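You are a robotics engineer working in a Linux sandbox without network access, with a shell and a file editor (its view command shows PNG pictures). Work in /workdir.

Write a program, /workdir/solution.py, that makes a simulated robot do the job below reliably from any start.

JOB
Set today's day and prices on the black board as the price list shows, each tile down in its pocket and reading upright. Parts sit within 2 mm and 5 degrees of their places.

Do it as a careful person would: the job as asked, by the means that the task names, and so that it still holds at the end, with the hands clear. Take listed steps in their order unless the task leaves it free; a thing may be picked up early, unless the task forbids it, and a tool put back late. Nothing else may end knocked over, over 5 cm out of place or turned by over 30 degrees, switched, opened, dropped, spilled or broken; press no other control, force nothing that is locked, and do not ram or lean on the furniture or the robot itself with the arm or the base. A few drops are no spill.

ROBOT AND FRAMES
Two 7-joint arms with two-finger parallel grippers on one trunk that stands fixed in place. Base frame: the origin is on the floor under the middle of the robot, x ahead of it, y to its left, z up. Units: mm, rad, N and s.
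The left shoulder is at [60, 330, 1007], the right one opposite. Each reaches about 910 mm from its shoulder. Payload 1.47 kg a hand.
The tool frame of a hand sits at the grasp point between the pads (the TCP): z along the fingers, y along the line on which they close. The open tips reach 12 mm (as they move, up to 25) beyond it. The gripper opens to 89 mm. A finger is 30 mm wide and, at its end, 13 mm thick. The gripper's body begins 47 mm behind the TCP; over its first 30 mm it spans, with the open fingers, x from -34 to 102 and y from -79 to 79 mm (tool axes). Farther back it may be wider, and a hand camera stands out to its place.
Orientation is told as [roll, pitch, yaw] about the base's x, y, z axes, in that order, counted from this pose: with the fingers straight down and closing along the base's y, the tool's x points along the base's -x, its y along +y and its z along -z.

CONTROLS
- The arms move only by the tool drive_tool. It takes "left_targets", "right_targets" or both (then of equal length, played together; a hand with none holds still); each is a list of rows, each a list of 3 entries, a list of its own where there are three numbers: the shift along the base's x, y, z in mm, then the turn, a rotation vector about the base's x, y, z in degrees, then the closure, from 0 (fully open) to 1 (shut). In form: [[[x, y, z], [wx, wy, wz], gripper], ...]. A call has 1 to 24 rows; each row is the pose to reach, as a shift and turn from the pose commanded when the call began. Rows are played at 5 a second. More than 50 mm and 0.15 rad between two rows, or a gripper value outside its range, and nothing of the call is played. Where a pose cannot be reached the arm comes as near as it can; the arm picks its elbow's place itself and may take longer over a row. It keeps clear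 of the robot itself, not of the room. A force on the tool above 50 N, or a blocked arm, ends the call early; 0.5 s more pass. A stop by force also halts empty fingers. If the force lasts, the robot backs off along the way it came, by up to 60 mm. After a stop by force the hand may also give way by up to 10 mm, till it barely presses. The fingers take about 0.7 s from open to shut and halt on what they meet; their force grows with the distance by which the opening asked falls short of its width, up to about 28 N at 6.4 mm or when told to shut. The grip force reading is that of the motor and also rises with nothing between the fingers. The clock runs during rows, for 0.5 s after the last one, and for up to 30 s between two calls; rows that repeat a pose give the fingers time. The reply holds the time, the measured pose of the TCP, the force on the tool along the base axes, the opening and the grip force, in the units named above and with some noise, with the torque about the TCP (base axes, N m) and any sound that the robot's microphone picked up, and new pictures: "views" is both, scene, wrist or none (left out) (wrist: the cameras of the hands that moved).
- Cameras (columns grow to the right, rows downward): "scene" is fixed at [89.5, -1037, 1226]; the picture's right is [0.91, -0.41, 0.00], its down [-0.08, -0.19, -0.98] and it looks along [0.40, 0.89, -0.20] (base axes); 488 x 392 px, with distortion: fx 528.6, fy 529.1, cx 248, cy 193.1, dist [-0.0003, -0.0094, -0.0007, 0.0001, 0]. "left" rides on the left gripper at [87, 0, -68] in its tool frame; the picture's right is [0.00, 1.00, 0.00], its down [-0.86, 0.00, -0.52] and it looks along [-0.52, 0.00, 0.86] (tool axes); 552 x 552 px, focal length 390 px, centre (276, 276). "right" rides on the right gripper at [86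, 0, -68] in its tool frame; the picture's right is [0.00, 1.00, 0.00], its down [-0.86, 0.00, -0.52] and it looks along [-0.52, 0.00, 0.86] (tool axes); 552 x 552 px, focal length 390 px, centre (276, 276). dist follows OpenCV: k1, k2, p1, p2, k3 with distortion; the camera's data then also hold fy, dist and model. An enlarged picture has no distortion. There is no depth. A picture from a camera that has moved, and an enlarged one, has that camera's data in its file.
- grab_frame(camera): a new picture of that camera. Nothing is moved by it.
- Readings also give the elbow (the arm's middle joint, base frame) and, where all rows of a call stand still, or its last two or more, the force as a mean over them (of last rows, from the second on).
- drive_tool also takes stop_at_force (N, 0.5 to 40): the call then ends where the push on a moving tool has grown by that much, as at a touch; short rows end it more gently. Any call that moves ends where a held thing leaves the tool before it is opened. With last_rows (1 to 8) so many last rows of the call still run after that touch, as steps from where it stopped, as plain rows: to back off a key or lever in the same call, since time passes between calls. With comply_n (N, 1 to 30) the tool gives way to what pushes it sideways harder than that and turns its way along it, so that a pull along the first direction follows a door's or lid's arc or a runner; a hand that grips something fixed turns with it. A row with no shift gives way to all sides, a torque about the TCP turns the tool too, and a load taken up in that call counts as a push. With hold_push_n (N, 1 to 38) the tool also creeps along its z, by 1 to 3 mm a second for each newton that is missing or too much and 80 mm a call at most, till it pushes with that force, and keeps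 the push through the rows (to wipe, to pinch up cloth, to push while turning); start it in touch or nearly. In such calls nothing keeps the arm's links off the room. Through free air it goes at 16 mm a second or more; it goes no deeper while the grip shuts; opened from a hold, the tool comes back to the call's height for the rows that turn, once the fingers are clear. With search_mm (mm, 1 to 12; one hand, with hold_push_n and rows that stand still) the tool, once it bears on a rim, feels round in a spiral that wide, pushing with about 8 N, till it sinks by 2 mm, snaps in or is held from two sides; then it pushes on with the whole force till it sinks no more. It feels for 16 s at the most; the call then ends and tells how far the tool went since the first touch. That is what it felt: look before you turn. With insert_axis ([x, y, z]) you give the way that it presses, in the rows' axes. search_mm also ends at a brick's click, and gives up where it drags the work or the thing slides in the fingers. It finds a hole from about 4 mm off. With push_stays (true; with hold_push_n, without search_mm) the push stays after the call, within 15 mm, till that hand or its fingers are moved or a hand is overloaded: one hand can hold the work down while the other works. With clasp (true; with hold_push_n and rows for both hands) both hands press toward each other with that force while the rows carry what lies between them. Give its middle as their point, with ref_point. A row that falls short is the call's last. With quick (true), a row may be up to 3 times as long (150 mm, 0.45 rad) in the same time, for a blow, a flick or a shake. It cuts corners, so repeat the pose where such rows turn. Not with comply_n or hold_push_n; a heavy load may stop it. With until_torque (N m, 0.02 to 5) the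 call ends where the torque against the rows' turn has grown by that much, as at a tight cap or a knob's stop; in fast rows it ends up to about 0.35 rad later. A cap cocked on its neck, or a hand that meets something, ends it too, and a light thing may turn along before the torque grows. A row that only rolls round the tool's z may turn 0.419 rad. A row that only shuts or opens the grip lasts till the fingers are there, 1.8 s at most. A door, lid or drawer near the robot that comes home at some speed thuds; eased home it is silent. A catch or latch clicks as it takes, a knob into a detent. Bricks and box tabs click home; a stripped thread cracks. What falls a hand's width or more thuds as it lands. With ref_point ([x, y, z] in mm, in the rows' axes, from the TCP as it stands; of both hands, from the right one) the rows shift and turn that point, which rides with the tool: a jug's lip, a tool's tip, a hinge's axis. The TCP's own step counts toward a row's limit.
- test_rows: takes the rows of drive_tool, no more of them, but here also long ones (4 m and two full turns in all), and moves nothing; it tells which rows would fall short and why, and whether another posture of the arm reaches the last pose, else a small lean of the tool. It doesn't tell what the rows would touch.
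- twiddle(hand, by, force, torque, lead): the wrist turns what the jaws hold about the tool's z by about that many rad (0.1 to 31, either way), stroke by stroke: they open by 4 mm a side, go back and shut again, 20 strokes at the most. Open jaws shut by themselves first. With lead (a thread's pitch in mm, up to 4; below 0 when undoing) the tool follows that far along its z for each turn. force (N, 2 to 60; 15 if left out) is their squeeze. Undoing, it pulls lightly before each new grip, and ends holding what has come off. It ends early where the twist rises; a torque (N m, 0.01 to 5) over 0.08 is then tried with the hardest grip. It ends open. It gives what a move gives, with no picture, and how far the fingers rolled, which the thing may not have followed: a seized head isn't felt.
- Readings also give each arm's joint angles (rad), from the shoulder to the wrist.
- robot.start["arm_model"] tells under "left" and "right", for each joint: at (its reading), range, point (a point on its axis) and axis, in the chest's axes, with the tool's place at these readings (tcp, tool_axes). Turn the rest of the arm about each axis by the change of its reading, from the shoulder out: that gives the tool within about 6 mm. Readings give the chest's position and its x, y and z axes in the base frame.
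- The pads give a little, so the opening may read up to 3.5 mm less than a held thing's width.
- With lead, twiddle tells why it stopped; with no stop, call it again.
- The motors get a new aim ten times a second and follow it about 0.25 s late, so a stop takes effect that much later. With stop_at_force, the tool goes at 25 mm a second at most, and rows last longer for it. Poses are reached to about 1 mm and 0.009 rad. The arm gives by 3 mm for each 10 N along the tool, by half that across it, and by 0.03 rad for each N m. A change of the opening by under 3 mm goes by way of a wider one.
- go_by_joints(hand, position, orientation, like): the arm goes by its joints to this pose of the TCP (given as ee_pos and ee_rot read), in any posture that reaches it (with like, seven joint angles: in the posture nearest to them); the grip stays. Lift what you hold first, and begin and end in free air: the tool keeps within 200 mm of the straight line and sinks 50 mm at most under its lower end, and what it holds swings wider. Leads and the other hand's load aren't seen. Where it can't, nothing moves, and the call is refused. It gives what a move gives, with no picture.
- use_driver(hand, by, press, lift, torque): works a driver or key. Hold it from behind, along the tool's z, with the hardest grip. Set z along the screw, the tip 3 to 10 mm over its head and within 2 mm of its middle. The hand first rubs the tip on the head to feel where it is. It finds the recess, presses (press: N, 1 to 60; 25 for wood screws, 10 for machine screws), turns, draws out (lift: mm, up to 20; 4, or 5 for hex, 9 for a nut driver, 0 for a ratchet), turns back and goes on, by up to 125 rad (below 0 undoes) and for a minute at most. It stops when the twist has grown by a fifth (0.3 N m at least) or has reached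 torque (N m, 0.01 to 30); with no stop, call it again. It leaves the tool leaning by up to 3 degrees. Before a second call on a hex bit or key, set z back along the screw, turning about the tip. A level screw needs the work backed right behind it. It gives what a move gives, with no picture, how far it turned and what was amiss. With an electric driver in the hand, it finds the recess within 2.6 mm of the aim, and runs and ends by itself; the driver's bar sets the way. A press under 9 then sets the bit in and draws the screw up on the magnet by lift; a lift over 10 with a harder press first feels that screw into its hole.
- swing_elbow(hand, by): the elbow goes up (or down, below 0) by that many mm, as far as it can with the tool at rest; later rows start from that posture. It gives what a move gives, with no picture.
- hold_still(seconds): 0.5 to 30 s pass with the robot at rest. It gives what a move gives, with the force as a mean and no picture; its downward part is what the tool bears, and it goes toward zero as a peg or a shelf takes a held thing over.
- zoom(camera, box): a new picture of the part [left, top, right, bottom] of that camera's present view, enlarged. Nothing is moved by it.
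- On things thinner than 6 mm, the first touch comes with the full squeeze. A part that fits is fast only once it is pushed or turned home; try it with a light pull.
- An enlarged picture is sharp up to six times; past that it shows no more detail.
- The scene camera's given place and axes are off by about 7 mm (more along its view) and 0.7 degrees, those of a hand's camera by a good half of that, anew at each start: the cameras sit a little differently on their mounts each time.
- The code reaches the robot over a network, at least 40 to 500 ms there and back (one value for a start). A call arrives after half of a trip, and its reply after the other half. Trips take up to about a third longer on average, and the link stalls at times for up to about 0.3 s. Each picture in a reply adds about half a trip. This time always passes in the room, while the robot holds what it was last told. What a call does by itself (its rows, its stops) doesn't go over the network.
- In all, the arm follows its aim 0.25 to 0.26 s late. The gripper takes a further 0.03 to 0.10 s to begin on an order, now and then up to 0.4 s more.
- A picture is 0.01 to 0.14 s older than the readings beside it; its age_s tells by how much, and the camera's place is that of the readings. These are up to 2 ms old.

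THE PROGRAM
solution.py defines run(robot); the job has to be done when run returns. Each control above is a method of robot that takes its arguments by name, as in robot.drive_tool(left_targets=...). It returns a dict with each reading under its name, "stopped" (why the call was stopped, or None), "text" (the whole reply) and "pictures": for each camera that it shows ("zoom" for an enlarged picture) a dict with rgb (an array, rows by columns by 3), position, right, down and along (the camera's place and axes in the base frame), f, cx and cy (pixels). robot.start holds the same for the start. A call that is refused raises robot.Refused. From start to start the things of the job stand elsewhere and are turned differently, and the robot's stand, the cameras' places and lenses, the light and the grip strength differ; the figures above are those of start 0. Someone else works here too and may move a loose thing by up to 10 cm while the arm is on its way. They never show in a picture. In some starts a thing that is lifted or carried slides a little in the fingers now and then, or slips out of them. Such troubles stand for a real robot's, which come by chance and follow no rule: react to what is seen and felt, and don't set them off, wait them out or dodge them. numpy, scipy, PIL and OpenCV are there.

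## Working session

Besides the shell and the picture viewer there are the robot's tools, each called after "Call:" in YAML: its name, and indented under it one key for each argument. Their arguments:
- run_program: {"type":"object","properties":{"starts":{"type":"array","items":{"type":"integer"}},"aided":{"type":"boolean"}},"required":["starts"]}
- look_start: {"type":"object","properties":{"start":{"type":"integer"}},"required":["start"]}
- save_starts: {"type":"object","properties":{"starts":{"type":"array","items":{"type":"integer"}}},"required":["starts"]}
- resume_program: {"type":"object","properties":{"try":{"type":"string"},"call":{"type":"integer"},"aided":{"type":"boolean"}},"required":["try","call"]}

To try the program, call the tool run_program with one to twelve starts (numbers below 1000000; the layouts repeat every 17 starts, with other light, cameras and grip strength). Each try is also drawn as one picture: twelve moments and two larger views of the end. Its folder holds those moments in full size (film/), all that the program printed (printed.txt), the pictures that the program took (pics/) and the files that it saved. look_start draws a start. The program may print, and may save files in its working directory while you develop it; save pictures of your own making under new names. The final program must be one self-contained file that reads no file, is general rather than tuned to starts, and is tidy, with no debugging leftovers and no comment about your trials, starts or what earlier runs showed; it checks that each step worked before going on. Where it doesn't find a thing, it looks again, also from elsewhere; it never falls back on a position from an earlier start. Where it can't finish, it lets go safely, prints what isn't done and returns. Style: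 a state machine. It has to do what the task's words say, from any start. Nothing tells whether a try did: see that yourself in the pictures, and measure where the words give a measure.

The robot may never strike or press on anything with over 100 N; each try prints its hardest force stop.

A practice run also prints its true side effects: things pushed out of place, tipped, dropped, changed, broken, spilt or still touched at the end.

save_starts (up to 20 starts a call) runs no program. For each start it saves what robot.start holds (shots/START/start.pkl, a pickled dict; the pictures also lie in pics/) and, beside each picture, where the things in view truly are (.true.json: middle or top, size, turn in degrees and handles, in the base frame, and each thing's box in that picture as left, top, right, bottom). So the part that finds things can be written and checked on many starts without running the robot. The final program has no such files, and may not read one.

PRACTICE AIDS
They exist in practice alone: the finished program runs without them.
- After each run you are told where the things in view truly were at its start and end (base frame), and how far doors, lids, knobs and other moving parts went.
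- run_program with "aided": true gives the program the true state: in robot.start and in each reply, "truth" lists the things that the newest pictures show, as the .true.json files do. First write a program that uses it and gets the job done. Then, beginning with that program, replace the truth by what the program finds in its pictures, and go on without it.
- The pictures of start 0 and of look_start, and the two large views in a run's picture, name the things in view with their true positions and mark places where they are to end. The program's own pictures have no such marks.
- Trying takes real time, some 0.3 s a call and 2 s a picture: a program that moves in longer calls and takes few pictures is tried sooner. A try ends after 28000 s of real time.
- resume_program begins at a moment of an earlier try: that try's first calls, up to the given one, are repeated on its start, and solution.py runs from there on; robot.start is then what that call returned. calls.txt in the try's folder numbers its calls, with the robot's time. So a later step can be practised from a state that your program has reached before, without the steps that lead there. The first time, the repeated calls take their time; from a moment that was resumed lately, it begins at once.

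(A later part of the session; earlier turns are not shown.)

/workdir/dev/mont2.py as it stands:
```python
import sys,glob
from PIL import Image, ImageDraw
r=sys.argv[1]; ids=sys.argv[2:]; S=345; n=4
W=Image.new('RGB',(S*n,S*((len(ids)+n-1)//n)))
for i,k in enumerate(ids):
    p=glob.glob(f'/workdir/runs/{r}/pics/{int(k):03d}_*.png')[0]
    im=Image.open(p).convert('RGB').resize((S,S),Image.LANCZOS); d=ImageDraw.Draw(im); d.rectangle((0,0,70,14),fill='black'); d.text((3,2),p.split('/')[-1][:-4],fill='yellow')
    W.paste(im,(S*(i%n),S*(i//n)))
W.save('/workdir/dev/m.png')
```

View /workdir/dev/m1.png

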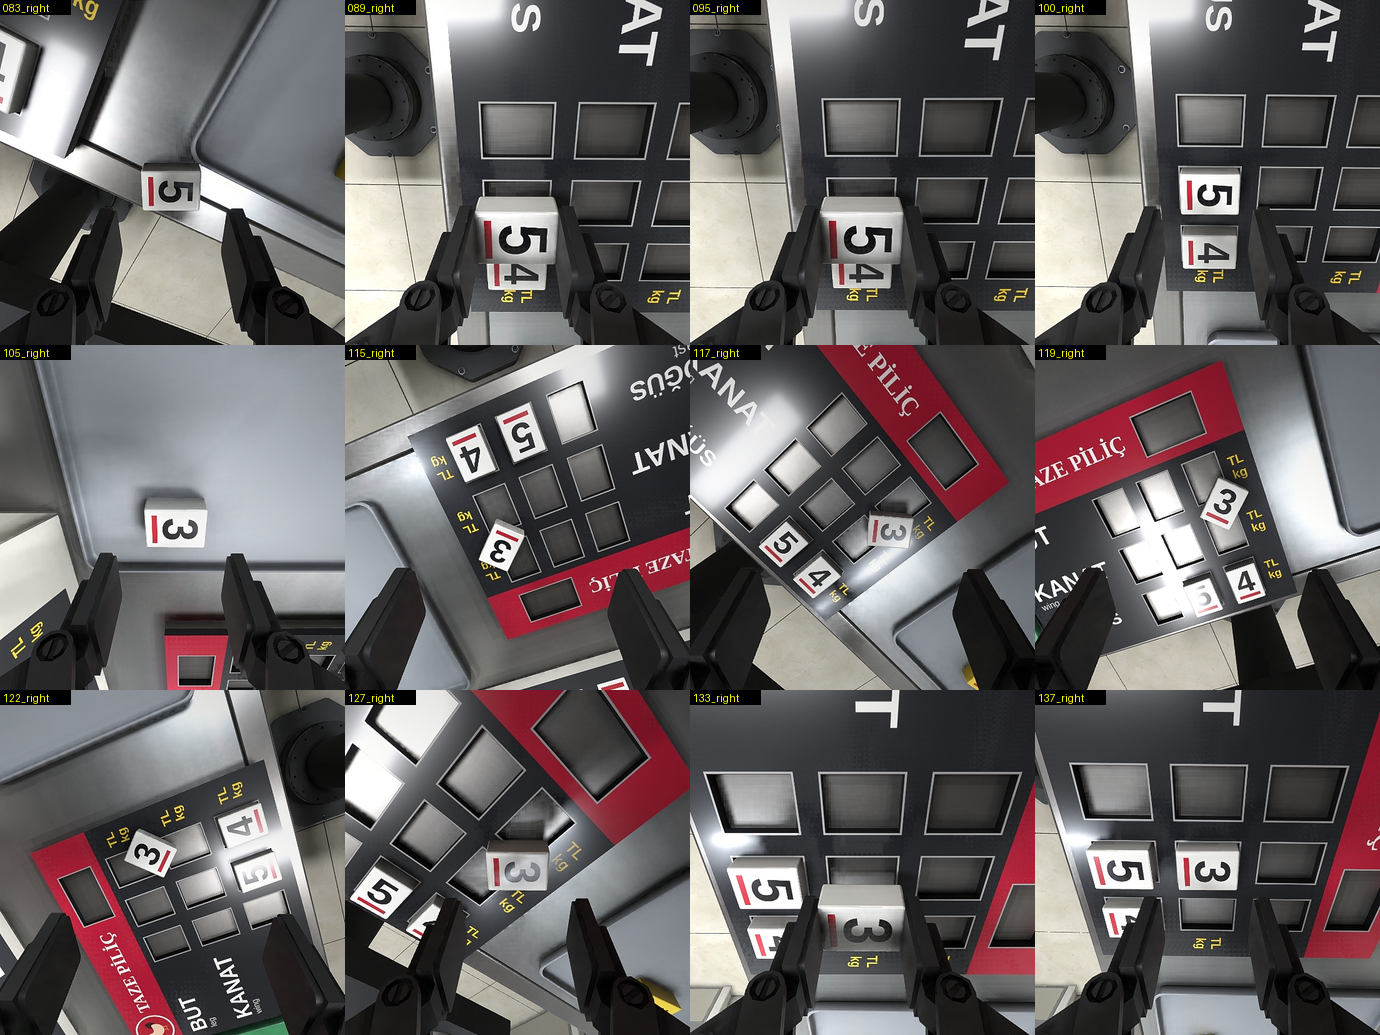

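View /workdir/dev/m2.png

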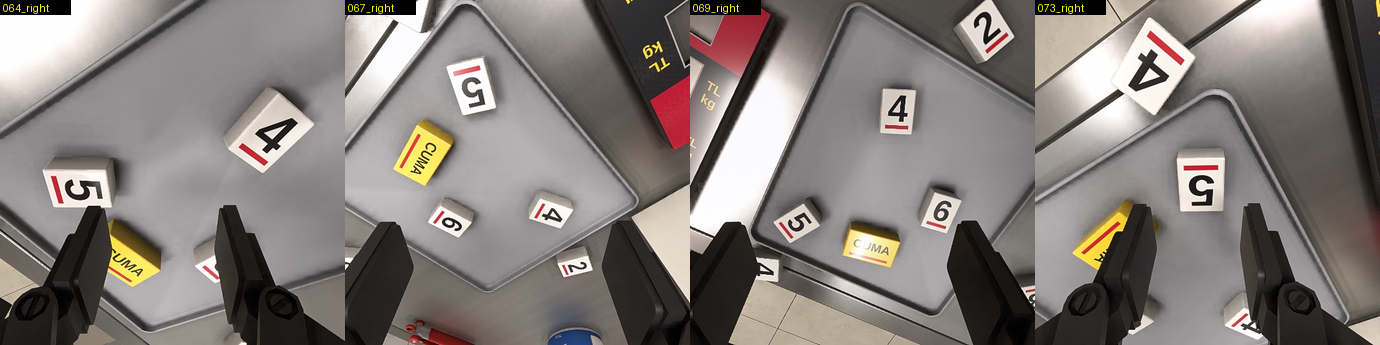

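```bash
cd /workdir; python3 dev/mont2.py 030_start650040 181 187 191 194 202 205 208 211 240 246 250 254; awk 'NR>=165 && NR<=190' runs/030_start650040/calls.txt | tr '\n' ';'
```

```text
165 407.4 s drive_tool;166 409.2 s drive_tool;167 410.6 s drive_tool;168 416.2 s drive_tool;169 417.4 s drive_tool;170 417.6 s grab_frame;171 423.9 s drive_tool;172 424.9 s drive_tool;173 425.0 s grab_frame;174 429.3 s drive_tool;175 429.4 s grab_frame;176 430.2 s test_rows;177 434.1 s drive_tool;178 434.2 s grab_frame;179 439.7 s drive_tool;180 441.3 s drive_tool;181 442.7 s drive_tool;182 446.5 s drive_tool;183 446.6 s grab_frame;184 451.2 s drive_tool;185 452.9 s drive_tool;186 454.3 s drive_tool;187 454.4 s grab_frame;188 461.6 s drive_tool;189 461.7 s test_rows;190 466.5 s drive_tool;
```

View /workdir/dev/m.png

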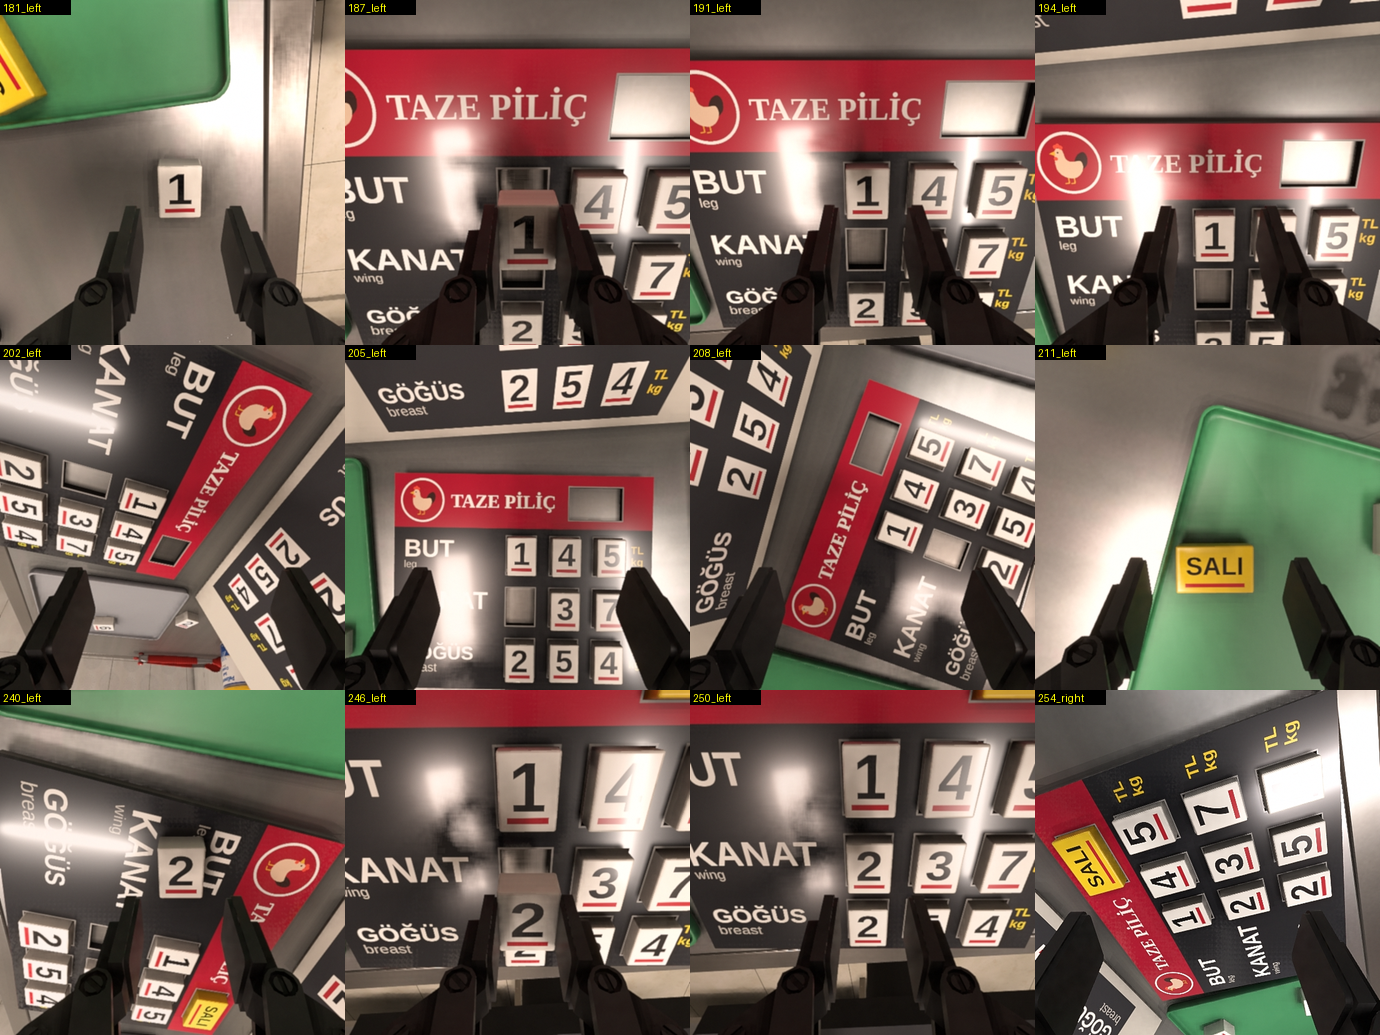

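```bash
cd /workdir; sed -n 1560,1856p solution.py
```

```text
    def calibrate(self):
        """Find how the cameras really sit on the hands, from views of the board all round."""
        room, views = self.room, []
        pockets = placed(room.board, (45, -5))
        for arm in sorted(self.arms, key=lambda arm: arm is not self.arm):
            self.use(arm)
            for turn in self.turns((30, 105, 180, 255, 330)):
                leans = {30: (-20, -30, -10, -40), 180: (30, 20, 40, 10, 50)}.get(
                    turn, (0, 10, -10, 20, -20, 30, -30, 45))
                views += self.look_at(pockets, turn, 200, leans)
        lines = outline(POCKETS, OUTLINE_EXCESS)
        sheet_from_camera = relative(self.list_view.camera, room.sheet)
        board, share, _ = fit_outline(views, room.board, lines, LEVEL, (14, 8, 4, 2, 1.5),
                                      calibrate=self.arms)
        if share < 0.7 or {view.arm for view in views} != set(self.arms):
            for arm in self.arms:
                arm.mount = np.zeros(6)
            return State.FIND_BOARD
        room.board, room.sheet = board, self.list_view.camera @ sheet_from_camera
        room.lettering = Lettering(views, board)
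        return State.SURVEY

    def survey(self):
        """Look over the counter; each later survey looks closer, and from new sides."""
        room, again = self.room, self.visits[State.SURVEY] - 1
        stations = [(20, 330, 30, 380), (130, 350, 180, 330), (-30, 340, 200, 370)]
        if again:
            turn = (70 * again) % 300 + 30
            stations = [(ahead, aside, 180 if ahead > 0 else turn, 300)
                        for ahead, way in ((-70, 1), (150, -1)) for aside in (40, 260, 480)[::way]]
        for tile in room.tiles:
            tile.failed = set()
        for arm in sorted(self.arms, key=lambda arm: arm is not self.arm):
            self.use(arm)
            views = []
            for ahead, aside, turn, distance in stations:
                point = room.board[:3, 3] + (ahead, arm.side * aside, 0)
                leans = (30, 45, 55, 15, 0) if 90 < turn < 270 else (0, -15, -30, 15)
                views += self.look_at(point, turn, distance, leans)
            for view in views:
                room.absorb_tray(view)
            for view in views:
                room.absorb(view)
        self.doubtful = room.lost_at
        return State.SEARCH if room.missing() and room.lost_at is not None else State.PLAN

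    # ---- moving a tile

    def carry_pose(self, pose, tile_frame, kind):
        """The pose, raised so that the tile which it holds there is at carrying height."""
        lowest = placed(tile_frame, tile_points(kind))[:, 2].min()
        return pose.raised(max(self.room.board[2, 3] + CARRY_HEIGHT - lowest, 16))

    def is_feasible(self, move):
        """Whether there are clear ways for the whole move, and the arm can follow them."""
        room, tile, arm = self.room, move.tile, move.grip.arm
        goal = room.board @ move.place
        pick, put = move.grip.pose(tile.frame), move.grip.pose(goal)
        lifted = self.carry_pose(pick, tile.frame, tile.kind)
        load = local(pick.tool, tile.points)
        there = room.route(arm, pick.raised(LOOK_HEIGHT))
        across = room.route(arm, self.carry_pose(put, goal, tile.kind), load, lifted, tile)
        return there and across and arm.can_follow(arm.path([*there, pick, lifted, *across, put]))

    def plan(self):
        self.move = None
        if not self.room.open_pockets():
            return State.VERIFY
        while move := self.planner.next_move(self.arm):
            self.use(move.grip.arm)
            if self.is_feasible(move):
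                self.move = move
                return State.APPROACH
            move.tile.failed.add(move.grip[:4])
        return State.SURVEY

    def hover_over_tile(self):
        tile, grip = self.move.tile, self.move.grip
        if grip.arm is not self.arm:
            self.use(grip.arm)
        self.arm.set_opening(grip.width + grip.slack)
        self.travel(grip.pose(tile.frame).raised(LOOK_HEIGHT))

    def still_as_planned(self, before, face):
        tile, grip = self.move.tile, self.move.grip
        offset = relative(before, tile.frame)
        return (tile.face is face and np.hypot(*offset[:2, 3]) < 8 and abs(yaw_of(offset)) < 8
                and tilt_of(offset) < 12 and tile.allows(grip) and tile in self.room.loose_tiles()
                and self.planner.cost(grip, tile.frame, tile) < np.inf)

    def approach(self):
        """Go over the tile and make sure that it is the right one and still lies there."""
        tile = self.move.tile
        before, face = tile.frame, tile.face
        self.hover_over_tile()
        if tile.tumbled:
            return State.GRASP
        if tile not in self.room.absorb(self.arm.look()):
            return State.INSPECT
        return State.GRASP if self.still_as_planned(before, face) else State.PLAN

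    def inspect(self):
        """The tile was not made out from above: look at its place from other sides."""
        tile = self.move.tile
        before, face = tile.frame, tile.face
        if tile.tumbled:
            return State.RECOVER
        for view in self.look_around(before[:3, 3], 240):
            if tile in self.room.absorb(view):
                if not self.still_as_planned(before, face):
                    return State.PLAN
                self.hover_over_tile()
                return State.GRASP
            if tile not in self.room.tiles:
                break
        self.room.forget(tile)
        return State.PLAN

    def grasp(self):
        arm, tile, grip = self.arm, self.move.tile, self.move.grip
        pose = grip.pose(tile.frame)
        if arm.lower(pose, grip.depth + 3):
            print("The fingers met something on their way down.")
            tile.failed.add(grip.footing)
            arm.rise(LOOK_HEIGHT)
            return State.INSPECT
        arm.work_fingers(0)
        least = grip.width if grip.angle % 90 == 0 else min(tile.kind.size)
        if not least - 3.5 < arm.opening < grip.width + 3.5:
            print(f"The fingers closed to {arm.opening} mm, not on the tile's sides.")
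            tile.failed.add(grip[:4])
            arm.work_fingers(max(arm.opening, grip.width) + grip.slack)
            arm.rise(LOOK_HEIGHT)
            return State.INSPECT
        arm.holding, self.tries = True, Counter()
        self.in_hand = between_pads(relative(arm.tool, tile.frame), grip)
        self.room.tiles.remove(tile)
        arm.drive(self.carry_pose(pose, tile.frame, tile.kind))
        return State.CARRY

    def pose_for(self, goal):
        """The pose that puts the carried tile at the goal."""
        return Pose.of(goal @ np.linalg.inv(self.in_hand))

    def measure_in_hand(self, view):
        """Find how the tile now sits between the pads, if its face can be made out."""
        face = self.move.tile.face
        if face is None or self.move.grip.angle % 90:
            return
        x, y, z = self.in_hand[:3, :3]          # the tool's axes, in the tile's frame
        freedoms = np.block([[np.array([x, z, y]), np.zeros((3, 3))], [np.zeros(3), y]])
        near = [(0, 0), (0, 3), (0, 6), (0, 9), (0, -3), (4, 0), (8, 0), (-6, 0)]
        far = itertools.product(range(-18, 19, 3), range(-3, 10, 3))
        for slides, doubts in ((near, (1, 8, 1, 2)), (far, (4, 8, 1, 15))):
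            guesses = [view.tool @ nudged(self.in_hand, slide @ freedoms[:2]) for slide in slides]
            guess = min(guesses, key=lambda guess: np.square(face.misfit(view, guess, 1.6)).sum())
            _, guess = face.align(view, guess, freedoms[1:3], doubts[1:3], (1.6,))
            misfit, seen = face.align(view, guess, freedoms, doubts, (0.6,))
            if misfit < STILL_THERE:
                self.in_hand = between_pads(relative(view.tool, seen), self.move.grip)
                return

    def measure_pocket(self, view):
        """Correct the goal by the outlines in the view.  Returns False if they are not there."""
        room = self.room
        view.hide(view.tool @ self.in_hand, np.add(tile_box(self.move.tile.kind), (-1.5, 1.5)))
        for tile in room.tiles:
            view.hide(tile.frame, np.add(tile_box(tile.kind), (-1, 1)))
        lines = outline([POCKETS[index] for index in room.open_pockets()], OUTLINE_EXCESS)
        board, share, count = fit_outline([view], room.board, lines, SHIFTS[:2], (3, 1.5))
        if share > 0.6 and count >= 10:
            self.goal = board @ self.move.place
        return share > 0.45 or view.count_visible(placed(room.board, lines[0])) < 14

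    def carry(self):
        """Bring the tile over its goal, then measure both in one picture."""
        arm, room, move, board = self.arm, self.room, self.move, self.room.board
        self.goal = board @ move.place
        self.travel(self.carry_pose(self.pose_for(self.goal), self.goal, move.tile.kind))
        view = arm.look()
        self.measure_in_hand(view)
        located = room.track_board(view)
        if room.board is not board and self.tries[State.CARRY] < 8:
            return State.CARRY
        if move.pocket is None:
            return State.SET_DOWN
        if not (self.measure_pocket(view) or located or self.tries[State.RELOCATE]):
            return State.RELOCATE
        pose = self.pose_for(self.goal)
        if arm.effort(pose) == np.inf or min(room.gaps(pose.raised(2.5), move.grip.width)) < -1:
            raise Stuck("the tile sits too awkwardly in the fingers for its pocket")
        return State.INSERT

    def relocate(self):
        """The pocket is not where it should be: look at the whole board again."""
        for view in self.look_around(self.room.board[:3, 3], 280):
            if self.room.track_board(view):
                break
        return State.CARRY

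    def underside(self):
        """The height of the carried tile's underside above the board."""
        top = self.arm.tool @ self.in_hand
        return placed(top, tile_points(self.move.tile.kind))[:, 2].min() - self.room.board[2, 3]

    def insert(self):
        """Lower the tile into its pocket; where it meets the rim, feel for the way in."""
        arm = self.arm
        arm.lower(self.pose_for(self.goal).raised(-1.5), POCKET_DEPTH + 4.5, force=7)
        height = self.underside()
        if -4 <= height < 4:
            arm.feel_in(3)
        if self.underside() < max(-4, min(height, 4) - 4):
            return State.RELEASE
        print("The tile did not go into its pocket.")
        self.doubtful = self.goal[:3, 3]
        arm.rise(max(CARRY_HEIGHT - self.underside(), 12))
        return {1: State.CARRY, 2: State.RELOCATE}.get(self.tries[State.INSERT], State.PUT_ASIDE)

    def put_aside(self):
        """The carried tile cannot go where it should: choose where to leave it for a new grip."""
        arm, room, tile = self.arm, self.room, self.move.tile

        def awkwardness(spot):
            pose = self.pose_for(spot)
            return arm.effort(pose) + abs(arm.turn(pose) - arm.turn(arm.pose)) / 100

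        spots = [spot for spot in sorted(self.planner.spots(tile), key=awkwardness)[:1]
                 if awkwardness(spot) < np.inf] + [tile.frame]
        if self.tries[State.PUT_ASIDE] > len(spots):
            self.let_go()
            return State.RECOVER
        place = relative(room.board, spots[self.tries[State.PUT_ASIDE] - 1])
        self.move = self.move._replace(place=place, pocket=None)
        return State.CARRY

    def let_go(self):
        """Lower the carried tile straight down until it rests on something, and open."""
        arm = self.arm
        with suppress(Stuck, Dropped):
            arm.lower(arm.pose.raised(-self.underside() - BOARD_THICKNESS - 4), 40)
        arm.work_fingers(max(arm.opening, self.move.grip.width) + 8)
        arm.rise(LOOK_HEIGHT)

    def set_down(self):
        """Lower the tile till it is felt to rest."""
        for below in (4, 14):
            if self.arm.lower(self.pose_for(self.goal).raised(-below), 10):
                return State.RELEASE
        raise Stuck("the tile found nothing to rest on")

    def release(self):
        """Open, withdraw and see how the tile lies; a pocket that refused it is looked at next."""
        arm, tile = self.arm, self.move.tile
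        tile.frame, tile.grain, tile.failed = self.goal, np.inf, set()
        self.room.tiles.append(tile)
        arm.work_fingers(arm.opening + (10 if self.move.pocket is None else SEAT_SLACK))
        arm.rise(LOOK_HEIGHT)
        shown = [] if tile.tumbled else self.room.absorb(arm.look())
        if tile not in shown:
            return State.RECOVER
        return State.SEARCH if self.move.pocket is None and self.tries[State.INSERT] else State.PLAN

    def recover(self):
        """After a slip, a blocked move or an unseen release: get clear and note the place."""
        arm, room = self.arm, self.room
        self.doubtful = room.lost_at = np.array([*arm.tool[:2, 3], room.counter + TILE_THICKNESS])
        arm.rise(max(room.board[2, 3] + 90 - arm.pose.z, 10))
        return State.SEARCH

    def search(self):
        """See which tiles lie round the doubtful place, whichever way up."""
        room, missing = self.room, self.room.missing()
        views = list(self.look_around(self.doubtful, 240))
        for view in views:
            room.absorb(view)
        if len(views) > 1:
            kinds = {face.kind for face in missing | room.missing()}
            room.absorb_tumbled(views, kinds, self.doubtful)
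        return State.PLAN

    def verify(self):
        """See every tile in its pocket, in new pictures."""
        room = self.room
        for tile in room.tiles:
            tile.grain = np.inf
        for view in self.look_around(placed(room.board, (45, 0)), 215):
            room.absorb(view)
            if all(any(tile.grain < 0.8 and room.sits_in(tile, pocket) for tile in room.tiles)
                   for pocket in range(len(POCKETS))):
                self.verified = True
                return State.FINISH
        return State.PLAN

    def finish(self):
        """Let go of anything still held, take the hands away and tell how things stand."""
```

```bash
cd /workdir; cat src/z_dev.py; cat dev/build.sh; ls dev; awk 'NR>=150 && NR<=182' runs/030_start650040/calls.txt | tr '\n' ';'
```

```text
def desc(m):
    return f"({m[0,3]:.1f} {m[1,3]:.1f} {m[2,3]:.1f} y{yaw_of(m):.1f} t{tilt_of(m):.1f})"
def dbg(job, text):
    import time
    LINES.append(f"[{CLOCK[0]} t{CLOCK[1]:.0f} cpu{time.process_time():.0f}] {text}")
def dbg_tiles(job):
    for t in job.room.tiles:
        dbg(job, f"   tile {job.room.wanted.index(t.face) if t.face else None} {'TUMBLED ' + str(t.kind.size) if t.tumbled else ''} {desc(t.frame)} misfit {t.misfit:.3f} grain {t.grain:.2f}")
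    for t in job.room.trays:
        dbg(job, f"   tray {desc(t)}")
DROPS = 0
SHOVE = ()
SABOTAGE = False
TUMBLE = True
CLOCK = [0, 0.0]
LINES = []
SAID = Counter()
import builtins
def print(*a):
    LINES.append(" ".join(map(str, a))); SAID[str(a)[:30]] += 1
    if SAID[str(a)[:30]] < 3: builtins.print(CLOCK[0], *a)
class Tap:
    def __init__(s, robot):
        s.r, s.start, s.Refused, s.log = robot, robot.start, robot.Refused, [("start", {}, robot.start)]
        s.drops = DROPS * ("truth" in robot.start); s.rng = np.random.default_rng(int(abs(robot.start["pictures"]["left"]["rgb"].astype(float).sum())))
    def __getattr__(s, name):
        def call(**kw):
            import sys
            frames, f = [], sys._getframe()
            while f: frames.append(f); f = f.f_back
            stack = [f.f_code.co_name for f in frames]
            key = next((k for k in kw if k.endswith("_targets")), None)
            if name == "drive_tool" and "travel" in stack and "carry" in stack and s.drops and len(kw[key]) > 6 and s.rng.random() < 0.4 and not next(f for f in frames if f.f_code.co_name == "carry").f_locals["move"].tile.tumbled:
                s.drops -= 1
                rows = kw[key]; k = int(s.rng.integers(max(1, len(rows) // 4), len(rows)))
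                rows = rows[:k] if TUMBLE else [r if i < k else [r[0], r[1], 0.3] for i, r in enumerate(rows)][:k + 3]
                rep = s.r.drive_tool(**{key: rows}); s.log.append((name, {key: rows}, rep)); CLOCK[0] += 1
                LINES.append(f"      TEST DROP at row {k} of {len(kw[key])}")
                kw = {key: [[[0, 0, 15], [0, 0, 0], 0.3]] + [[[0, 0, 15], [0, 0, 0], 1.0]] * 5}
                if TUMBLE:
                    r, p, y = np.degrees(rep[key[:-7] + "ee_rot"]); axis = frame((0, 0, 0), y, p, r)[:3, 1]
                    turn, up = s.rng.uniform(50, 75) - p, s.rng.uniform(5, 35); n = 10
                    go = [[[0, 0, up * i / n], (axis * turn * i / n).tolist(), 1.0] for i in range(1, n + 1)]
                    kw = {key: go + [[*go[-1][:2], 0.2]] * 4 + [[[0, 0, up], g[1], 1.0] for g in go[::-1]]}
                rep = s.r.drive_tool(**kw); rep["stopped"] = "test drop"
            else:
                rep = getattr(s.r, name)(**kw)
            CLOCK[0] += 1; CLOCK[1] = rep.get("time", CLOCK[1])
            s.log.append((name, kw, rep))
            odd = [l for l in rep["text"].split("\n") if any(w in l for w in ("stopped", "short", "sound", "thud", "click", "heard")) and "changed by as much" not in l and "sank and bears" not in l]
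            if odd: LINES.append(f"      ! {CLOCK[0]} {name} {odd}")
            return rep
        return call
_approach = Job.approach
def approach(self):
    if self.visits[State.APPROACH] in SHOVE and "truth" in self.robot.start:
        room, arm, rng = self.room, self.arm, self.robot.rng
        poses = [Pose(*room.seat(p)[:2, 3], room.board[2, 3] + 24.3 - 4, yaw_of(room.board) + a) for p in room.open_pockets() if p for a in (90, 270)]
        pose = min(poses, key=arm.effort)
        arm.set_opening(0); self.travel(pose.raised(50)); arm.lower(pose, 10, 8)
        sign = 1 if self.visits[State.APPROACH] == SHOVE[0] else -1
        d = sign * rng.uniform(15, 45), rng.uniform(-12, 12), rng.uniform(-14, 14)
        arm.play([pose._replace(x=pose.x + d[0] * k / 10, y=pose.y + d[1] * k / 10, heading=pose.heading + d[2] * k / 10) for k in range(1, 11)])
        arm.rise(60); LINES.append(f"TEST SHOVE {np.round(d)}")
    return _approach(self)
Job.approach = approach
_release = Job.release
def release(self):
    """practice only: cut a lift short, and secretly tumble a seated tile over an open pocket"""
    move, rng, arm, room = self.move, self.robot.rng, self.arm, self.room
    aided = SABOTAGE and "truth" in self.robot.start
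    if aided and self.visits[State.RELEASE] == 2:
        play = arm.play; calls = [0]
        def cut(poses, **kw):
            calls[0] += 1
            if calls[0] == 2:
                play([arm.pose] * 2); arm.stopped = "test stop"; LINES.append("TEST STOP"); return False
            return play(poses, **kw)
        arm.play = cut
        try: return _release(self)
        finally: del arm.play
    state = _release(self)
    others = [p for p in room.open_pockets() if p]
    if aided and not getattr(self, "sabotaged", 0) and move.pocket is not None and others and np.cos(np.radians(arm.pose.heading)) < -0.5 and (move.pocket == 0 or self.visits[State.RELEASE] >= 5):
        self.sabotaged = 1
        pose = move.grip.pose(move.tile.frame); arm.lower(pose, 10); arm.work_fingers(0); arm.rise(40)
        seat = room.seat(min(others, key=lambda p: flat_distance(room.seat(p), move.tile.frame)))
        way = -1 if np.cos(np.radians(pose.heading)) > 0 else 1
        to = arm.pose._replace(x=seat[0, 3] - 10, y=seat[1, 3] + rng.uniform(-8, 8), z=room.board[2, 3] + 78)
        arm.play(arm.path([to])); tip = to._replace(lean=rng.uniform(66, 78)); arm.play(arm.path([tip]))
        arm.work_fingers(80); arm.play(arm.path([tip.raised(40), to.raised(40)]))
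        LINES.append(f"TEST SABOTAGE pocket {move.pocket} over {desc(seat)}")
    return state
Job.release = release
_run = run
def run(robot):
    import pickle
    np.set_printoptions(suppress=True, precision=2, linewidth=200)
    tap = Tap(robot)
    try:
        _run(tap)
    finally:
        for _, _, rep in tap.log:
            for p in rep.get("pictures", {}).values():
                p["rgb"] = cv2.imencode(".png", np.asarray(p["rgb"]))[1]
        open("dbg.txt", "w").write("\n".join(LINES) + "\n")
        pickle.dump(tap.log, open("log.pkl", "wb"))
#!/bin/bash
cd /workdir/src
if [ "$1" = final ]; then cat a_model.py b_vision.py c_arm.py d_room.py e_job.py | grep -v '# DEV' > ../solution.py
else cat a_model.py b_vision.py c_arm.py d_room.py e_job.py z_dev.py > ../solution.py; fi
python3 -c "import runpy; runpy.run_path('/workdir/solution.py')" && wc -l ../solution.py
base.py
build.sh
capture.py
check.py
drops.py
ed.py
ends.txt
ends030.txt
f7.pkl
final_off.py
final_off2.py
he0.pkl
hist.py
jl.py
last019.png
last020.png
last021.png
last029.png
last030.png
lastpics.py
lg.py
lint.py
m.png
m1.png
m2.png
mont.py
mont2.py
montage.py
odd.sh
offl.py
openings.py
pairs.png
pairs.py
pp.py
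r.png
recog.py
relist.py
scenes0.png
scenes1.png
scenes2.png
slip.py
solution_v3_final.py
solution_v4_final.py
src_v1
src_v2
src_v3
src_v4
t1.py
t10.py
t11.py
t12.py
t2.py
t3.py
t4.py
t5.py
t6.py
t7.py
t8.py
t9.py
tum1.py
tum2.py
tum3.py
tum4.py
tum5.py
tum6.py
tum_cache.py
tum_data.py
vis.py
150 375.0 s drive_tool;151 375.1 s grab_frame;152 380.5 s drive_tool;153 382.1 s drive_tool;154 383.5 s drive_tool;155 387.6 s drive_tool;156 387.7 s grab_frame;157 392.3 s drive_tool;158 393.9 s drive_tool;159 395.4 s drive_tool;160 395.5 s grab_frame;161 398.4 s test_rows;162 399.6 s drive_tool;163 399.7 s grab_frame;164 405.5 s drive_tool;165 407.4 s drive_tool;166 409.2 s drive_tool;167 410.6 s drive_tool;168 416.2 s drive_tool;169 417.4 s drive_tool;170 417.6 s grab_frame;171 423.9 s drive_tool;172 424.9 s drive_tool;173 425.0 s grab_frame;174 429.3 s drive_tool;175 429.4 s grab_frame;176 430.2 s test_rows;177 434.1 s drive_tool;178 434.2 s grab_frame;179 439.7 s drive_tool;180 441.3 s drive_tool;181 442.7 s drive_tool;182 446.5 s drive_tool;
```

```bash
cd /workdir; cat src/d_room.py
```

```text
# --------------------------------------------------------------------- what is known so far

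CAMERA_AT = np.array([87.0, 0.0, -68.0])        # in the tool frame
CAMERA_ALONG = np.array([-0.52, 0.0, 0.855])
LOOK_HEIGHT = 50.0      # from where a tile is looked at, above the pose that grips it
CARRY_HEIGHT = 24.0     # of a carried tile's underside above the board


def view_pose(point, heading, lean, distance):
    """The pose at which the hand's camera looks at the point from that distance."""
    ahead = placed(Pose(0, 0, 0, heading, lean).tool, CAMERA_AT + distance * CAMERA_ALONG)
    return Pose(*(point - ahead), heading, lean)


class Room:
    """The board, the list, the trays and the tiles, as last seen."""

    def __init__(self):
        self.board = self.sheet = None      # frames of the board and of the list's picture
        self.lettering = None
        self.wanted = []                    # the listed face for each pocket
        self.trays, self.tiles = [], []
        self.rims = []                      # every sighting of a tray, with its score
        self.lost_at = None                 # where a needed tile was last lost sight of

    @property
    def counter(self):
        return self.board[2, 3] - BOARD_THICKNESS

    def seat(self, pocket):
        """The frame of a tile that sits in that pocket."""
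        return self.board @ frame((*POCKETS[pocket][:2], TILE_THICKNESS - POCKET_DEPTH))

    def on_pocket(self, pocket):
        """The tiles that lie in or across that pocket."""
        half = np.divide(POCKETS[pocket][2].size, 2) + 3
        return [tile for tile in self.tiles
                if (abs(local(self.seat(pocket), tile.points)[:, :2]) < half).all(1).any()]

    def sits_in(self, tile, pocket):
        offset = relative(self.seat(pocket), tile.frame)
        return (tile.face is self.wanted[pocket] and np.hypot(*offset[:2, 3]) < 3
                and abs(offset[2, 3]) < 2.5 and abs(yaw_of(offset)) < 4 and tilt_of(offset) < 5)

    def open_pockets(self):
        return [pocket for pocket in range(len(POCKETS))
                if not any(self.sits_in(tile, pocket) for tile in self.tiles)]

    def loose_tiles(self):
        return [tile for tile in self.tiles
                if not any(self.sits_in(tile, pocket) for pocket in range(len(POCKETS)))]

    def face_up_tiles(self):
        return [tile for tile in self.tiles if not tile.tumbled]

    def missing(self):
        """The listed faces for which no tile is known."""
        return Counter(self.wanted) - Counter(tile.face for tile in self.tiles)

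    def forget(self, tile):
        """Strike out a tile that is no longer where it was."""
        self.tiles = [other for other in self.tiles if other is not tile]
        if tile.face in self.missing():
            self.lost_at = tile.frame[:3, 3]

    def over_board(self, matrix):
        return within(self.board, BOARD_SIZE, matrix)

    def track_board(self, view):
        """Follow the board, with the tiles on it.  Returns whether the view shows where it is."""
        view.hide(self.sheet, LIST_BOX)
        found = self.lettering.locate(view, self.board)
        if found and found[0] > max(2.5, 4 * view.grain(self.board)):
            dbg(self, f"BOARD MOVED {found[0]:.1f} {desc(relative(self.board, found[1]))}")  # DEV
            for tile in self.tiles:
                if self.over_board(tile.frame):
                    tile.frame = found[1] @ relative(self.board, tile.frame)
            self.board = found[1]
        return found is not None

    def blocks(self, skip):
        """Top frame and size of everything low that stands on the counter."""
        blocks = [(tile.frame, tile.kind.size) for tile in self.tiles if tile is not skip]
        for tray in self.trays:
            x, y = np.subtract(TRAY_SIZE, RIM_WIDTH) / 2
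            blocks.append((tray @ frame((0, 0, TRAY_FLOOR - TRAY_RIM)), TRAY_SIZE))
            for side in (-1, 1):
                blocks.append((tray @ frame((side * x, 0, 0)), (RIM_WIDTH, TRAY_SIZE[1])))
                blocks.append((tray @ frame((0, side * y, 0)), (TRAY_SIZE[0], RIM_WIDTH)))
        return blocks + [(self.board, BOARD_SIZE)]

    def low_gap(self, points, skip=None):
        """The least distance from the points to the counter and the low things on it."""
        gap = points[:, 2].min() - self.counter
        points = points[points[:, 2] < self.counter + 85]
        if len(points):
            middle = points.mean(0)
            radius = np.linalg.norm(points - middle, axis=1).max()
            for top, size in self.blocks(skip):
                if np.linalg.norm(top[:3, 3] - middle) < radius + np.hypot(*size) / 2 + 20:
                    near = local(top, points)
                    beside = (abs(near[:, :2]) - np.divide(size, 2)).max(1)
                    gap = min(gap, np.maximum(beside, near[:, 2]).min())
        return gap

    def high_gap(self, points, tcp):
        """The least distance to the list, and to the unmapped clutter that flanks it."""
        if self.sheet is None:
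            return np.inf
        x, _, z = local(self.sheet, points).T
        to_list = np.maximum.reduce([abs(x) - LIST_WIDTH / 2, z,
                                     points[:, 2] - placed(self.sheet, (0, LIST_ABOVE))[2]])
        foot = frame(placed(self.sheet, (0, -LIST_BELOW)), yaw_of(self.sheet))
        _, behind, above = local(foot, points).T
        limit = max(80.0, local(foot, tcp)[1] + 65)
        return min(to_list.min(), np.maximum(limit - behind, above - 200).min())

    def gaps(self, pose, opening, skip=None, load=()):
        """Clearance of the hand and its load from the low things and from the high ones."""
        fingers, body = (placed(pose.tool, part) for part in hand_points(round(opening)))
        points = np.vstack([fingers, placed(pose.tool, np.reshape(load, (-1, 3)))])
        return (min(self.low_gap(points, skip), self.low_gap(body, skip) - 4),
                self.high_gap(np.vstack([points, body]), pose[:3]))

    def is_free(self, arm, pose, skip=None, load=()):
        """Whether the hand may pass through that pose, with its fingers at any opening."""
        if arm.posture(pose)[0] < 2:
            return False
        if self.board is None:
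            return True
        low, high = self.gaps(pose, 40 if len(load) else 60, skip, load)
        return low > 3 and high > 8

    def route(self, arm, goal, load=(), start=None, skip=None):
        """Goals that lead the hand there: straight on, or turning over open counter.

        A way on which the wrist stays bent is preferred, as a straight one may flip."""
        here = start or arm.pose
        routes = [[goal]]
        if self.board is not None:
            top, x = max(here.z, goal.z), self.board[0, 3] - 50
            for z, y in itertools.product((top, top + 40),
                                          np.linspace((here.y + goal.y) / 2, arm.shoulder[1], 3)):
                ends = [Pose(x, y, z, arm.turn(end) + arm.bearing(x, y), np.clip(end.lean, -20, 20))
                        for end in (here, goal)]
                routes += [[ends[0], goal], [ends[1], goal], [*ends, goal]]
        enough = min(13, arm.posture(here)[1], arm.posture(goal)[1]) - 1
        best = (-np.inf, None)
        for goals in routes:
            poses = arm.path(goals, start)
            bend = min(arm.posture(pose)[1] for pose in poses)
            if bend > best[0] and all(self.is_free(arm, pose, skip, load) for pose in poses[1:-1]):
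                best = (bend, goals)
                if bend > enough:
                    break
        return best[1]

    def supports(self, matrix, kind):
        """The heights at which the face of a tile that lies flat there can be."""
        if self.over_board(matrix):
            corners = placed(matrix, tile_points(kind))
            sunk = any((abs(local(self.seat(index), corners)[:, :2])
                        < np.divide(pocket[2].size, 2) + 3).all()
                       for index, pocket in enumerate(POCKETS))
            heights = [BOARD_THICKNESS] + [BOARD_THICKNESS - POCKET_DEPTH] * sunk
        else:
            heights = [TRAY_FLOOR * any(within(tray, TRAY_SIZE, matrix) for tray in self.trays)]
        return self.counter + TILE_THICKNESS + np.array(heights)

    def grounded(self, view, tile):
        """A sighted tile's frame, moved along the line of sight onto what it lies on.

        A tile that leans, or lies on something unknown, stays where it was seen."""
        if tilt_of(tile.frame) > 5.5:
            return tile.frame
        eye, seen, yaw = view.camera[:3, 3], tile.frame[:3, 3], yaw_of(tile.frame)
        heights = self.counter + TILE_THICKNESS + np.array(
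            [0, TRAY_FLOOR, BOARD_THICKNESS - POCKET_DEPTH, BOARD_THICKNESS])
        doubt = 1.5 + 6 * tile.grain if tile.face else np.inf
        for height in sorted(heights, key=lambda height: abs(height - seen[2])):
            flat = frame(eye + (seen - eye) * (height - eye[2]) / (seen[2] - eye[2]), yaw)
            if (abs(height - seen[2]) < doubt
                    and np.isclose(height, self.supports(flat, tile.kind)).any()):
                return flat
        return frame(seen, yaw)

    def absorb_tray(self, view):
        self.rims.append(spot_tray(view, self.counter))
        dbg(self, f"tray {self.rims[-1][0]:.2f} {desc(self.rims[-1][1])}")  # DEV
        self.trays = []
        for score, tray in sorted(self.rims, key=lambda rim: -rim[0]):
            if score > 0.36 and all(flat_distance(tray, other) > 240
                                    for other in (self.board, *self.trays)):
                self.trays.append(tray)

    def identify(self, view, new):
        """The known tile that a sighting is of, or None."""
        distances = {tile: flat_distance(tile.frame, new.frame) for tile in self.face_up_tiles()}
        for tile in sorted(distances, key=distances.get):
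            unread = tile.face is None or new.face is None
            if distances[tile] < 20 or (unread and view.separation(tile.bar, new.bar) < 8):
                return tile
        return None

    def absorb(self, view):
        """Bring the board and the tiles up to date with a view.  Returns the tiles in it."""
        self.track_board(view)
        expected = [tile for tile in self.face_up_tiles() if view.shows(tile.frame, tile.kind)]
        shown = []
        for new in spot_tiles(view, dict.fromkeys(self.wanted), self.counter + 22, expected):
            if new in expected:
                shown.append(new)
                continue
            new.frame = self.grounded(view, new)
            known = self.identify(view, new)
            if known is None:
                self.tiles.append(new)
                shown.append(new)
            elif new.face or not known.face:
                if (new.grain < 1.2 * known.grain or new.face is not known.face
                        or not view.confuses(known.frame, new.frame)):
                    known.update(new)
                shown.append(known)
        for tile in expected + shown:
            tile.missed = 0 if tile in shown else tile.missed + 1
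            if tile.missed >= 3:
                self.forget(tile)
        return shown

    def absorb_tumbled(self, views, kinds, place):
        """Look near a place for missing tiles of these kinds that lie face down or on a side."""
        ground = frame((*place[:2], self.counter))
        former = [tile for tile in self.tiles
                  if tile.tumbled and flat_distance(tile.frame, ground) < 160]
        self.tiles = [tile for tile in self.tiles if tile not in former]
        for new in spot_tumbled(views, kinds, ground):
            twins = [tile for tile in self.tiles if new.overlaps(tile)]
            is_pocket = self.over_board(new.frame) and new.frame[2, 3] < self.board[2, 3] + 8
            if is_pocket or any(tile.tumbled for tile in twins):
                continue
            # Seen from a slant, the print on a tile's side passes for a tile that lies face up.
            faces = [*self.missing(), *(tile.face for tile in twins if tile.face)]
            if any(new.kind in face.kind.tumbled for face in faces):
                new.failed.update(*(tile.failed for tile in former
                                    if flat_distance(tile.frame, new.frame) < 8))
                self.tiles = [tile for tile in self.tiles if tile not in twins] + [new]


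# ------------------------------------------------------------------------------ planning

# How far the finger tips reach down a tile's sides, and what each depth costs.
SEAT_DEPTHS = {10.0: 0.0, 8.5: 1.5}
FETCH_DEPTHS = {13.0: 0.0, 8.5: 1.5, 5.0: 6.0}
SEAT_SLACK = 3.6                    # how far the fingers may open between seated tiles
SEAT_LEANS = range(-20, 36, 5)
FETCH_LEANS = range(-20, 66, 5)
TIP_MARGIN = 3.0                    # of the tips above the ground, in turning a tile over


@lru_cache(maxsize=None)
def gripping_tool(angle, lean, depth, width):
    """The tool's frame, in a tile's frame, that centres the pads on the tile's sides."""
    x, z = np.meshgrid(np.linspace(-15, 15, 61), tip_depth(width) - np.linspace(0, 30, 61))
    sin, cos = np.sin(np.radians(lean)), np.cos(np.radians(lean))
    along, up = x * cos + z * sin, x * sin - z * cos
    top = up.min() + depth
    return frame(yaw=angle) @ Pose(along[up < top].mean(), 0, -top, 0, lean).tool


class Grip(NamedTuple):
    """A way to hold a tile."""
    arm: Arm
    kind: Kind
    angle: int          # the hand's heading from the tile's own; square at multiples of 90
    lean: float
    depth: float
    slack: float = SEAT_SLACK

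    @property
    def width(self):
        angle = np.radians(self.angle)
        return round(float(np.abs([np.sin(angle), np.cos(angle)]) @ self.kind.size))

    @property
    def footing(self):
        """Grips that share this put the finger tips in the same places."""
        return self.angle % 180, self.depth

    def tool(self, tile_frame):
        return tile_frame @ gripping_tool(*self[2:5], self.width)

    def pose(self, tile_frame):
        return Pose.of(self.tool(tile_frame))

    def roll(self, tile_frame):
        """How far a leaning tile has to turn to come square between level pads."""
        return np.degrees(np.arcsin(abs(self.tool(tile_frame)[2, 1])))

    def effort(self, tile_frame):
        pose = self.pose(tile_frame)
        return max(self.arm.effort(pose), self.arm.effort(pose.raised(LOOK_HEIGHT)))

    def turning(self, a, b):
        """The cost of turning the wrist to carry the tile from one frame to the other."""
        if b is None:
            return 0.0
        return abs(self.arm.turn(self.pose(a)) - self.arm.turn(self.pose(b))) / 200


class EdgeGrip(Grip):
    """A slanting grip that leaves a tile's underside free, and its side away from x too."""

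    def tool(self, tile_frame):
        centred = super().tool(np.eye(4))
        tips = placed(centred, [(x, 0, tip_depth(self.width)) for x in (-15, 15)])
        shift = TIP_MARGIN - self.kind.size[0] / 2 - tips[:, 0].min()
        return tile_frame @ frame((shift, 0, 0)) @ centred


def between_pads(in_hand, grip):
    """A tile's frame in the tool frame, centred and squared up as the closed pads do it."""
    pitch = np.degrees(np.arctan2(in_hand[0, 2], -in_hand[2, 2]))
    return (frame((in_hand[0, 3], 0, in_hand[2, 3]), pitch=-pitch) @ FINGERS_DOWN
            @ frame(yaw=-grip.angle))


class Move(NamedTuple):
    """One carry of a tile: into a pocket or, with pocket None, to a spot to be gripped anew."""
    tile: Tile
    grip: Grip
    place: np.ndarray       # where it is to lie, in the board's frame
    pocket: int = None


class Planner:
    """Chooses the next tile, the hand, the grip and, where needed, a stop on the way."""

    def __init__(self, room, arms):
        self.room, self.arms = room, arms

    def cost(self, grip, tile_frame, tile):
        """What it costs to hold the tile there with that grip and to open the fingers."""
        effort = grip.effort(tile_frame)
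        if effort == np.inf:
            return np.inf
        low, high = self.room.gaps(grip.pose(tile_frame), grip.width + grip.slack, tile,
                                   pad_points(grip.width))
        if low < 0.3 or high < 12:
            return np.inf
        return (effort + 0.4 * max(0.0, 2 - low) + (max(0.0, 30 - high) / 15) ** 2
                + (grip.roll(tile_frame) / 6) ** 2)

    def grips(self, kind, leans, depth, skews=(0,)):
        for arm, side, skew, lean in itertools.product(self.arms, range(0, 360, 90), skews, leans):
            yield (lean / (18 if lean > 0 else 12)) ** 2, Grip(arm, kind, side + skew, lean, depth)

    def pick_up(self, tile, grip):
        """The cost of picking the tile up, and the grip with the opening that suits."""
        if tile.allows(grip):
            for slack, extra in ((12.0, 0.0), (7.0, 0.7), (SEAT_SLACK, 2.5)):
                cost = self.cost(grip._replace(slack=slack), tile.frame, tile)
                if cost < np.inf:
                    return cost + extra, grip._replace(slack=slack)
        return np.inf, grip

    def seatings(self, tile, pocket):
        """The grips with which the tile can go into the pocket, with their costs."""
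        costs = [(bias + self.cost(grip, self.room.seat(pocket), tile), grip)
                 for bias, grip in self.grips(tile.kind, SEAT_LEANS, max(SEAT_DEPTHS))]
        return [(cost, grip) for cost, grip in costs if cost < np.inf]

    def direct(self, tile, pocket):
        """The cost of taking the tile to the pocket with one grip, and that move."""
        seat = self.room.seat(pocket)
        options = [(np.inf, None)]
        for cost, seating in self.seatings(tile, pocket):
            for depth, extra in SEAT_DEPTHS.items():
                more, grip = self.pick_up(tile, seating._replace(depth=depth))
                if more < np.inf:
                    options.append((cost + extra + more + grip.turning(tile.frame, seat),
                                    Move(tile, grip, relative(self.room.board, seat), pocket)))
                    break
        return min(options, key=lambda option: option[0])

    def spots(self, tile):
        """Frames for the tile on the free, flat part of the board."""
        others = [other for other in self.room.tiles if other is not tile]
        for place in BLANK_SPOTS:
            spot = self.room.board @ frame((*place, tile.kind.thickness))
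            if all(flat_distance(spot, other.frame) > 64 for other in others):
                yield from (spot @ frame(yaw=yaw) for yaw in range(0, 360, 15))

    def fetches(self, tile):
        """The grips with which the tile can be taken; skew ones only where no square one fits."""
        for skews in ((0,), (-10, 10), (-20, 20), (-32, 32, 45)):
            found = []
            for depth, extra in FETCH_DEPTHS.items():
                for bias, grip in self.grips(tile.kind, FETCH_LEANS, depth, skews):
                    cost, grip = self.pick_up(tile, grip)
                    found += [(cost + extra + bias / 2, grip)] * int(cost < np.inf)
            if found:
                break
        return found

    def to_spot(self, tile, spots, legs):
        """The cheapest move to one of the spots, where a grip of each leg has to fit.

        A leg is a list of costs with grips, and the tile's frame at its other end."""
        options = []
        for spot in spots:
            chosen = [min(((cost + grip.effort(spot) + grip.turning(spot, end), grip)
                           for cost, grip in choices),
                          key=lambda leg: leg[0], default=(np.inf, None)) for choices, end in legs]
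            options.append((sum(cost for cost, _ in chosen), spot, [grip for _, grip in chosen]))
        for cost, spot, grips in sorted(options, key=lambda option: option[0]):
            if cost < np.inf and all(self.cost(grip._replace(slack=12.0), spot, tile) < np.inf
                                     for grip in grips):
                return Move(tile, grips[0], relative(self.room.board, spot))
        return None

    def via_spot(self, tile, pocket=None):
        """The first of two moves: to a spot from which a new grip reaches the pocket."""
        legs = [(self.fetches(tile), tile.frame)]
        if pocket is not None:
            legs.append((self.seatings(tile, pocket), self.room.seat(pocket)))
        return self.to_spot(tile, self.spots(tile), legs)

    def turn_over(self, tile):
        """A quarter turn of a tumbled tile, or else a move to where there is room for one."""
        kind, spots = tile.kind, list(self.spots(tile))
        grips = [EdgeGrip(arm, kind, angle, lean - angle / 2, min(kind.thickness - TIP_MARGIN, 26))
                 for arm in self.arms for angle in (0, 180) for lean in (55, 60, 65)]
        picks = [pick for pick in (self.pick_up(tile, grip) for grip in grips) if pick[0] < 6]
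        quarter = frame((-kind.thickness / 2, 0, kind.size[0] / 2 - kind.thickness), pitch=-90)
        return (self.to_spot(tile, [spot @ quarter for spot in spots], [(picks, tile.frame)])
                or self.to_spot(tile, spots, [(self.fetches(tile), tile.frame),
                                              ([(0.0, grip) for grip in grips], None)]))

    def moves(self, busy_arm):
        """The possible moves, the most urgent first; None stands for one that is not."""
        room, loose = self.room, self.room.loose_tiles()
        pairs = [(tile, pocket) for pocket in room.open_pockets() for tile in loose
                 if tile.face is room.wanted[pocket] and set(room.on_pocket(pocket)) <= {tile}]
        direct = sorted((option for option in itertools.starmap(self.direct, pairs) if option[1]),
                        key=lambda option: option[0] + 2 * (option[1].grip.arm is not busy_arm))
        level = [(cost, move) for cost, move in direct if tilt_of(move.tile.frame) < 1]
        yield from (move for _, move in level if room.over_board(move.tile.frame))
        yield from (self.turn_over(tile) for tile in loose if tile.tumbled)
        for tile in loose:
            if any(tile in room.on_pocket(pocket) for pocket in range(len(POCKETS))):
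                yield self.via_spot(tile, dict(pairs).get(tile))
        yield from (move for cost, move in level if cost < 6)
        yield from itertools.starmap(self.via_spot, pairs)
        yield from (move for _, move in direct)

    def next_move(self, busy_arm):
        return next(filter(None, self.moves(busy_arm)), None)
```

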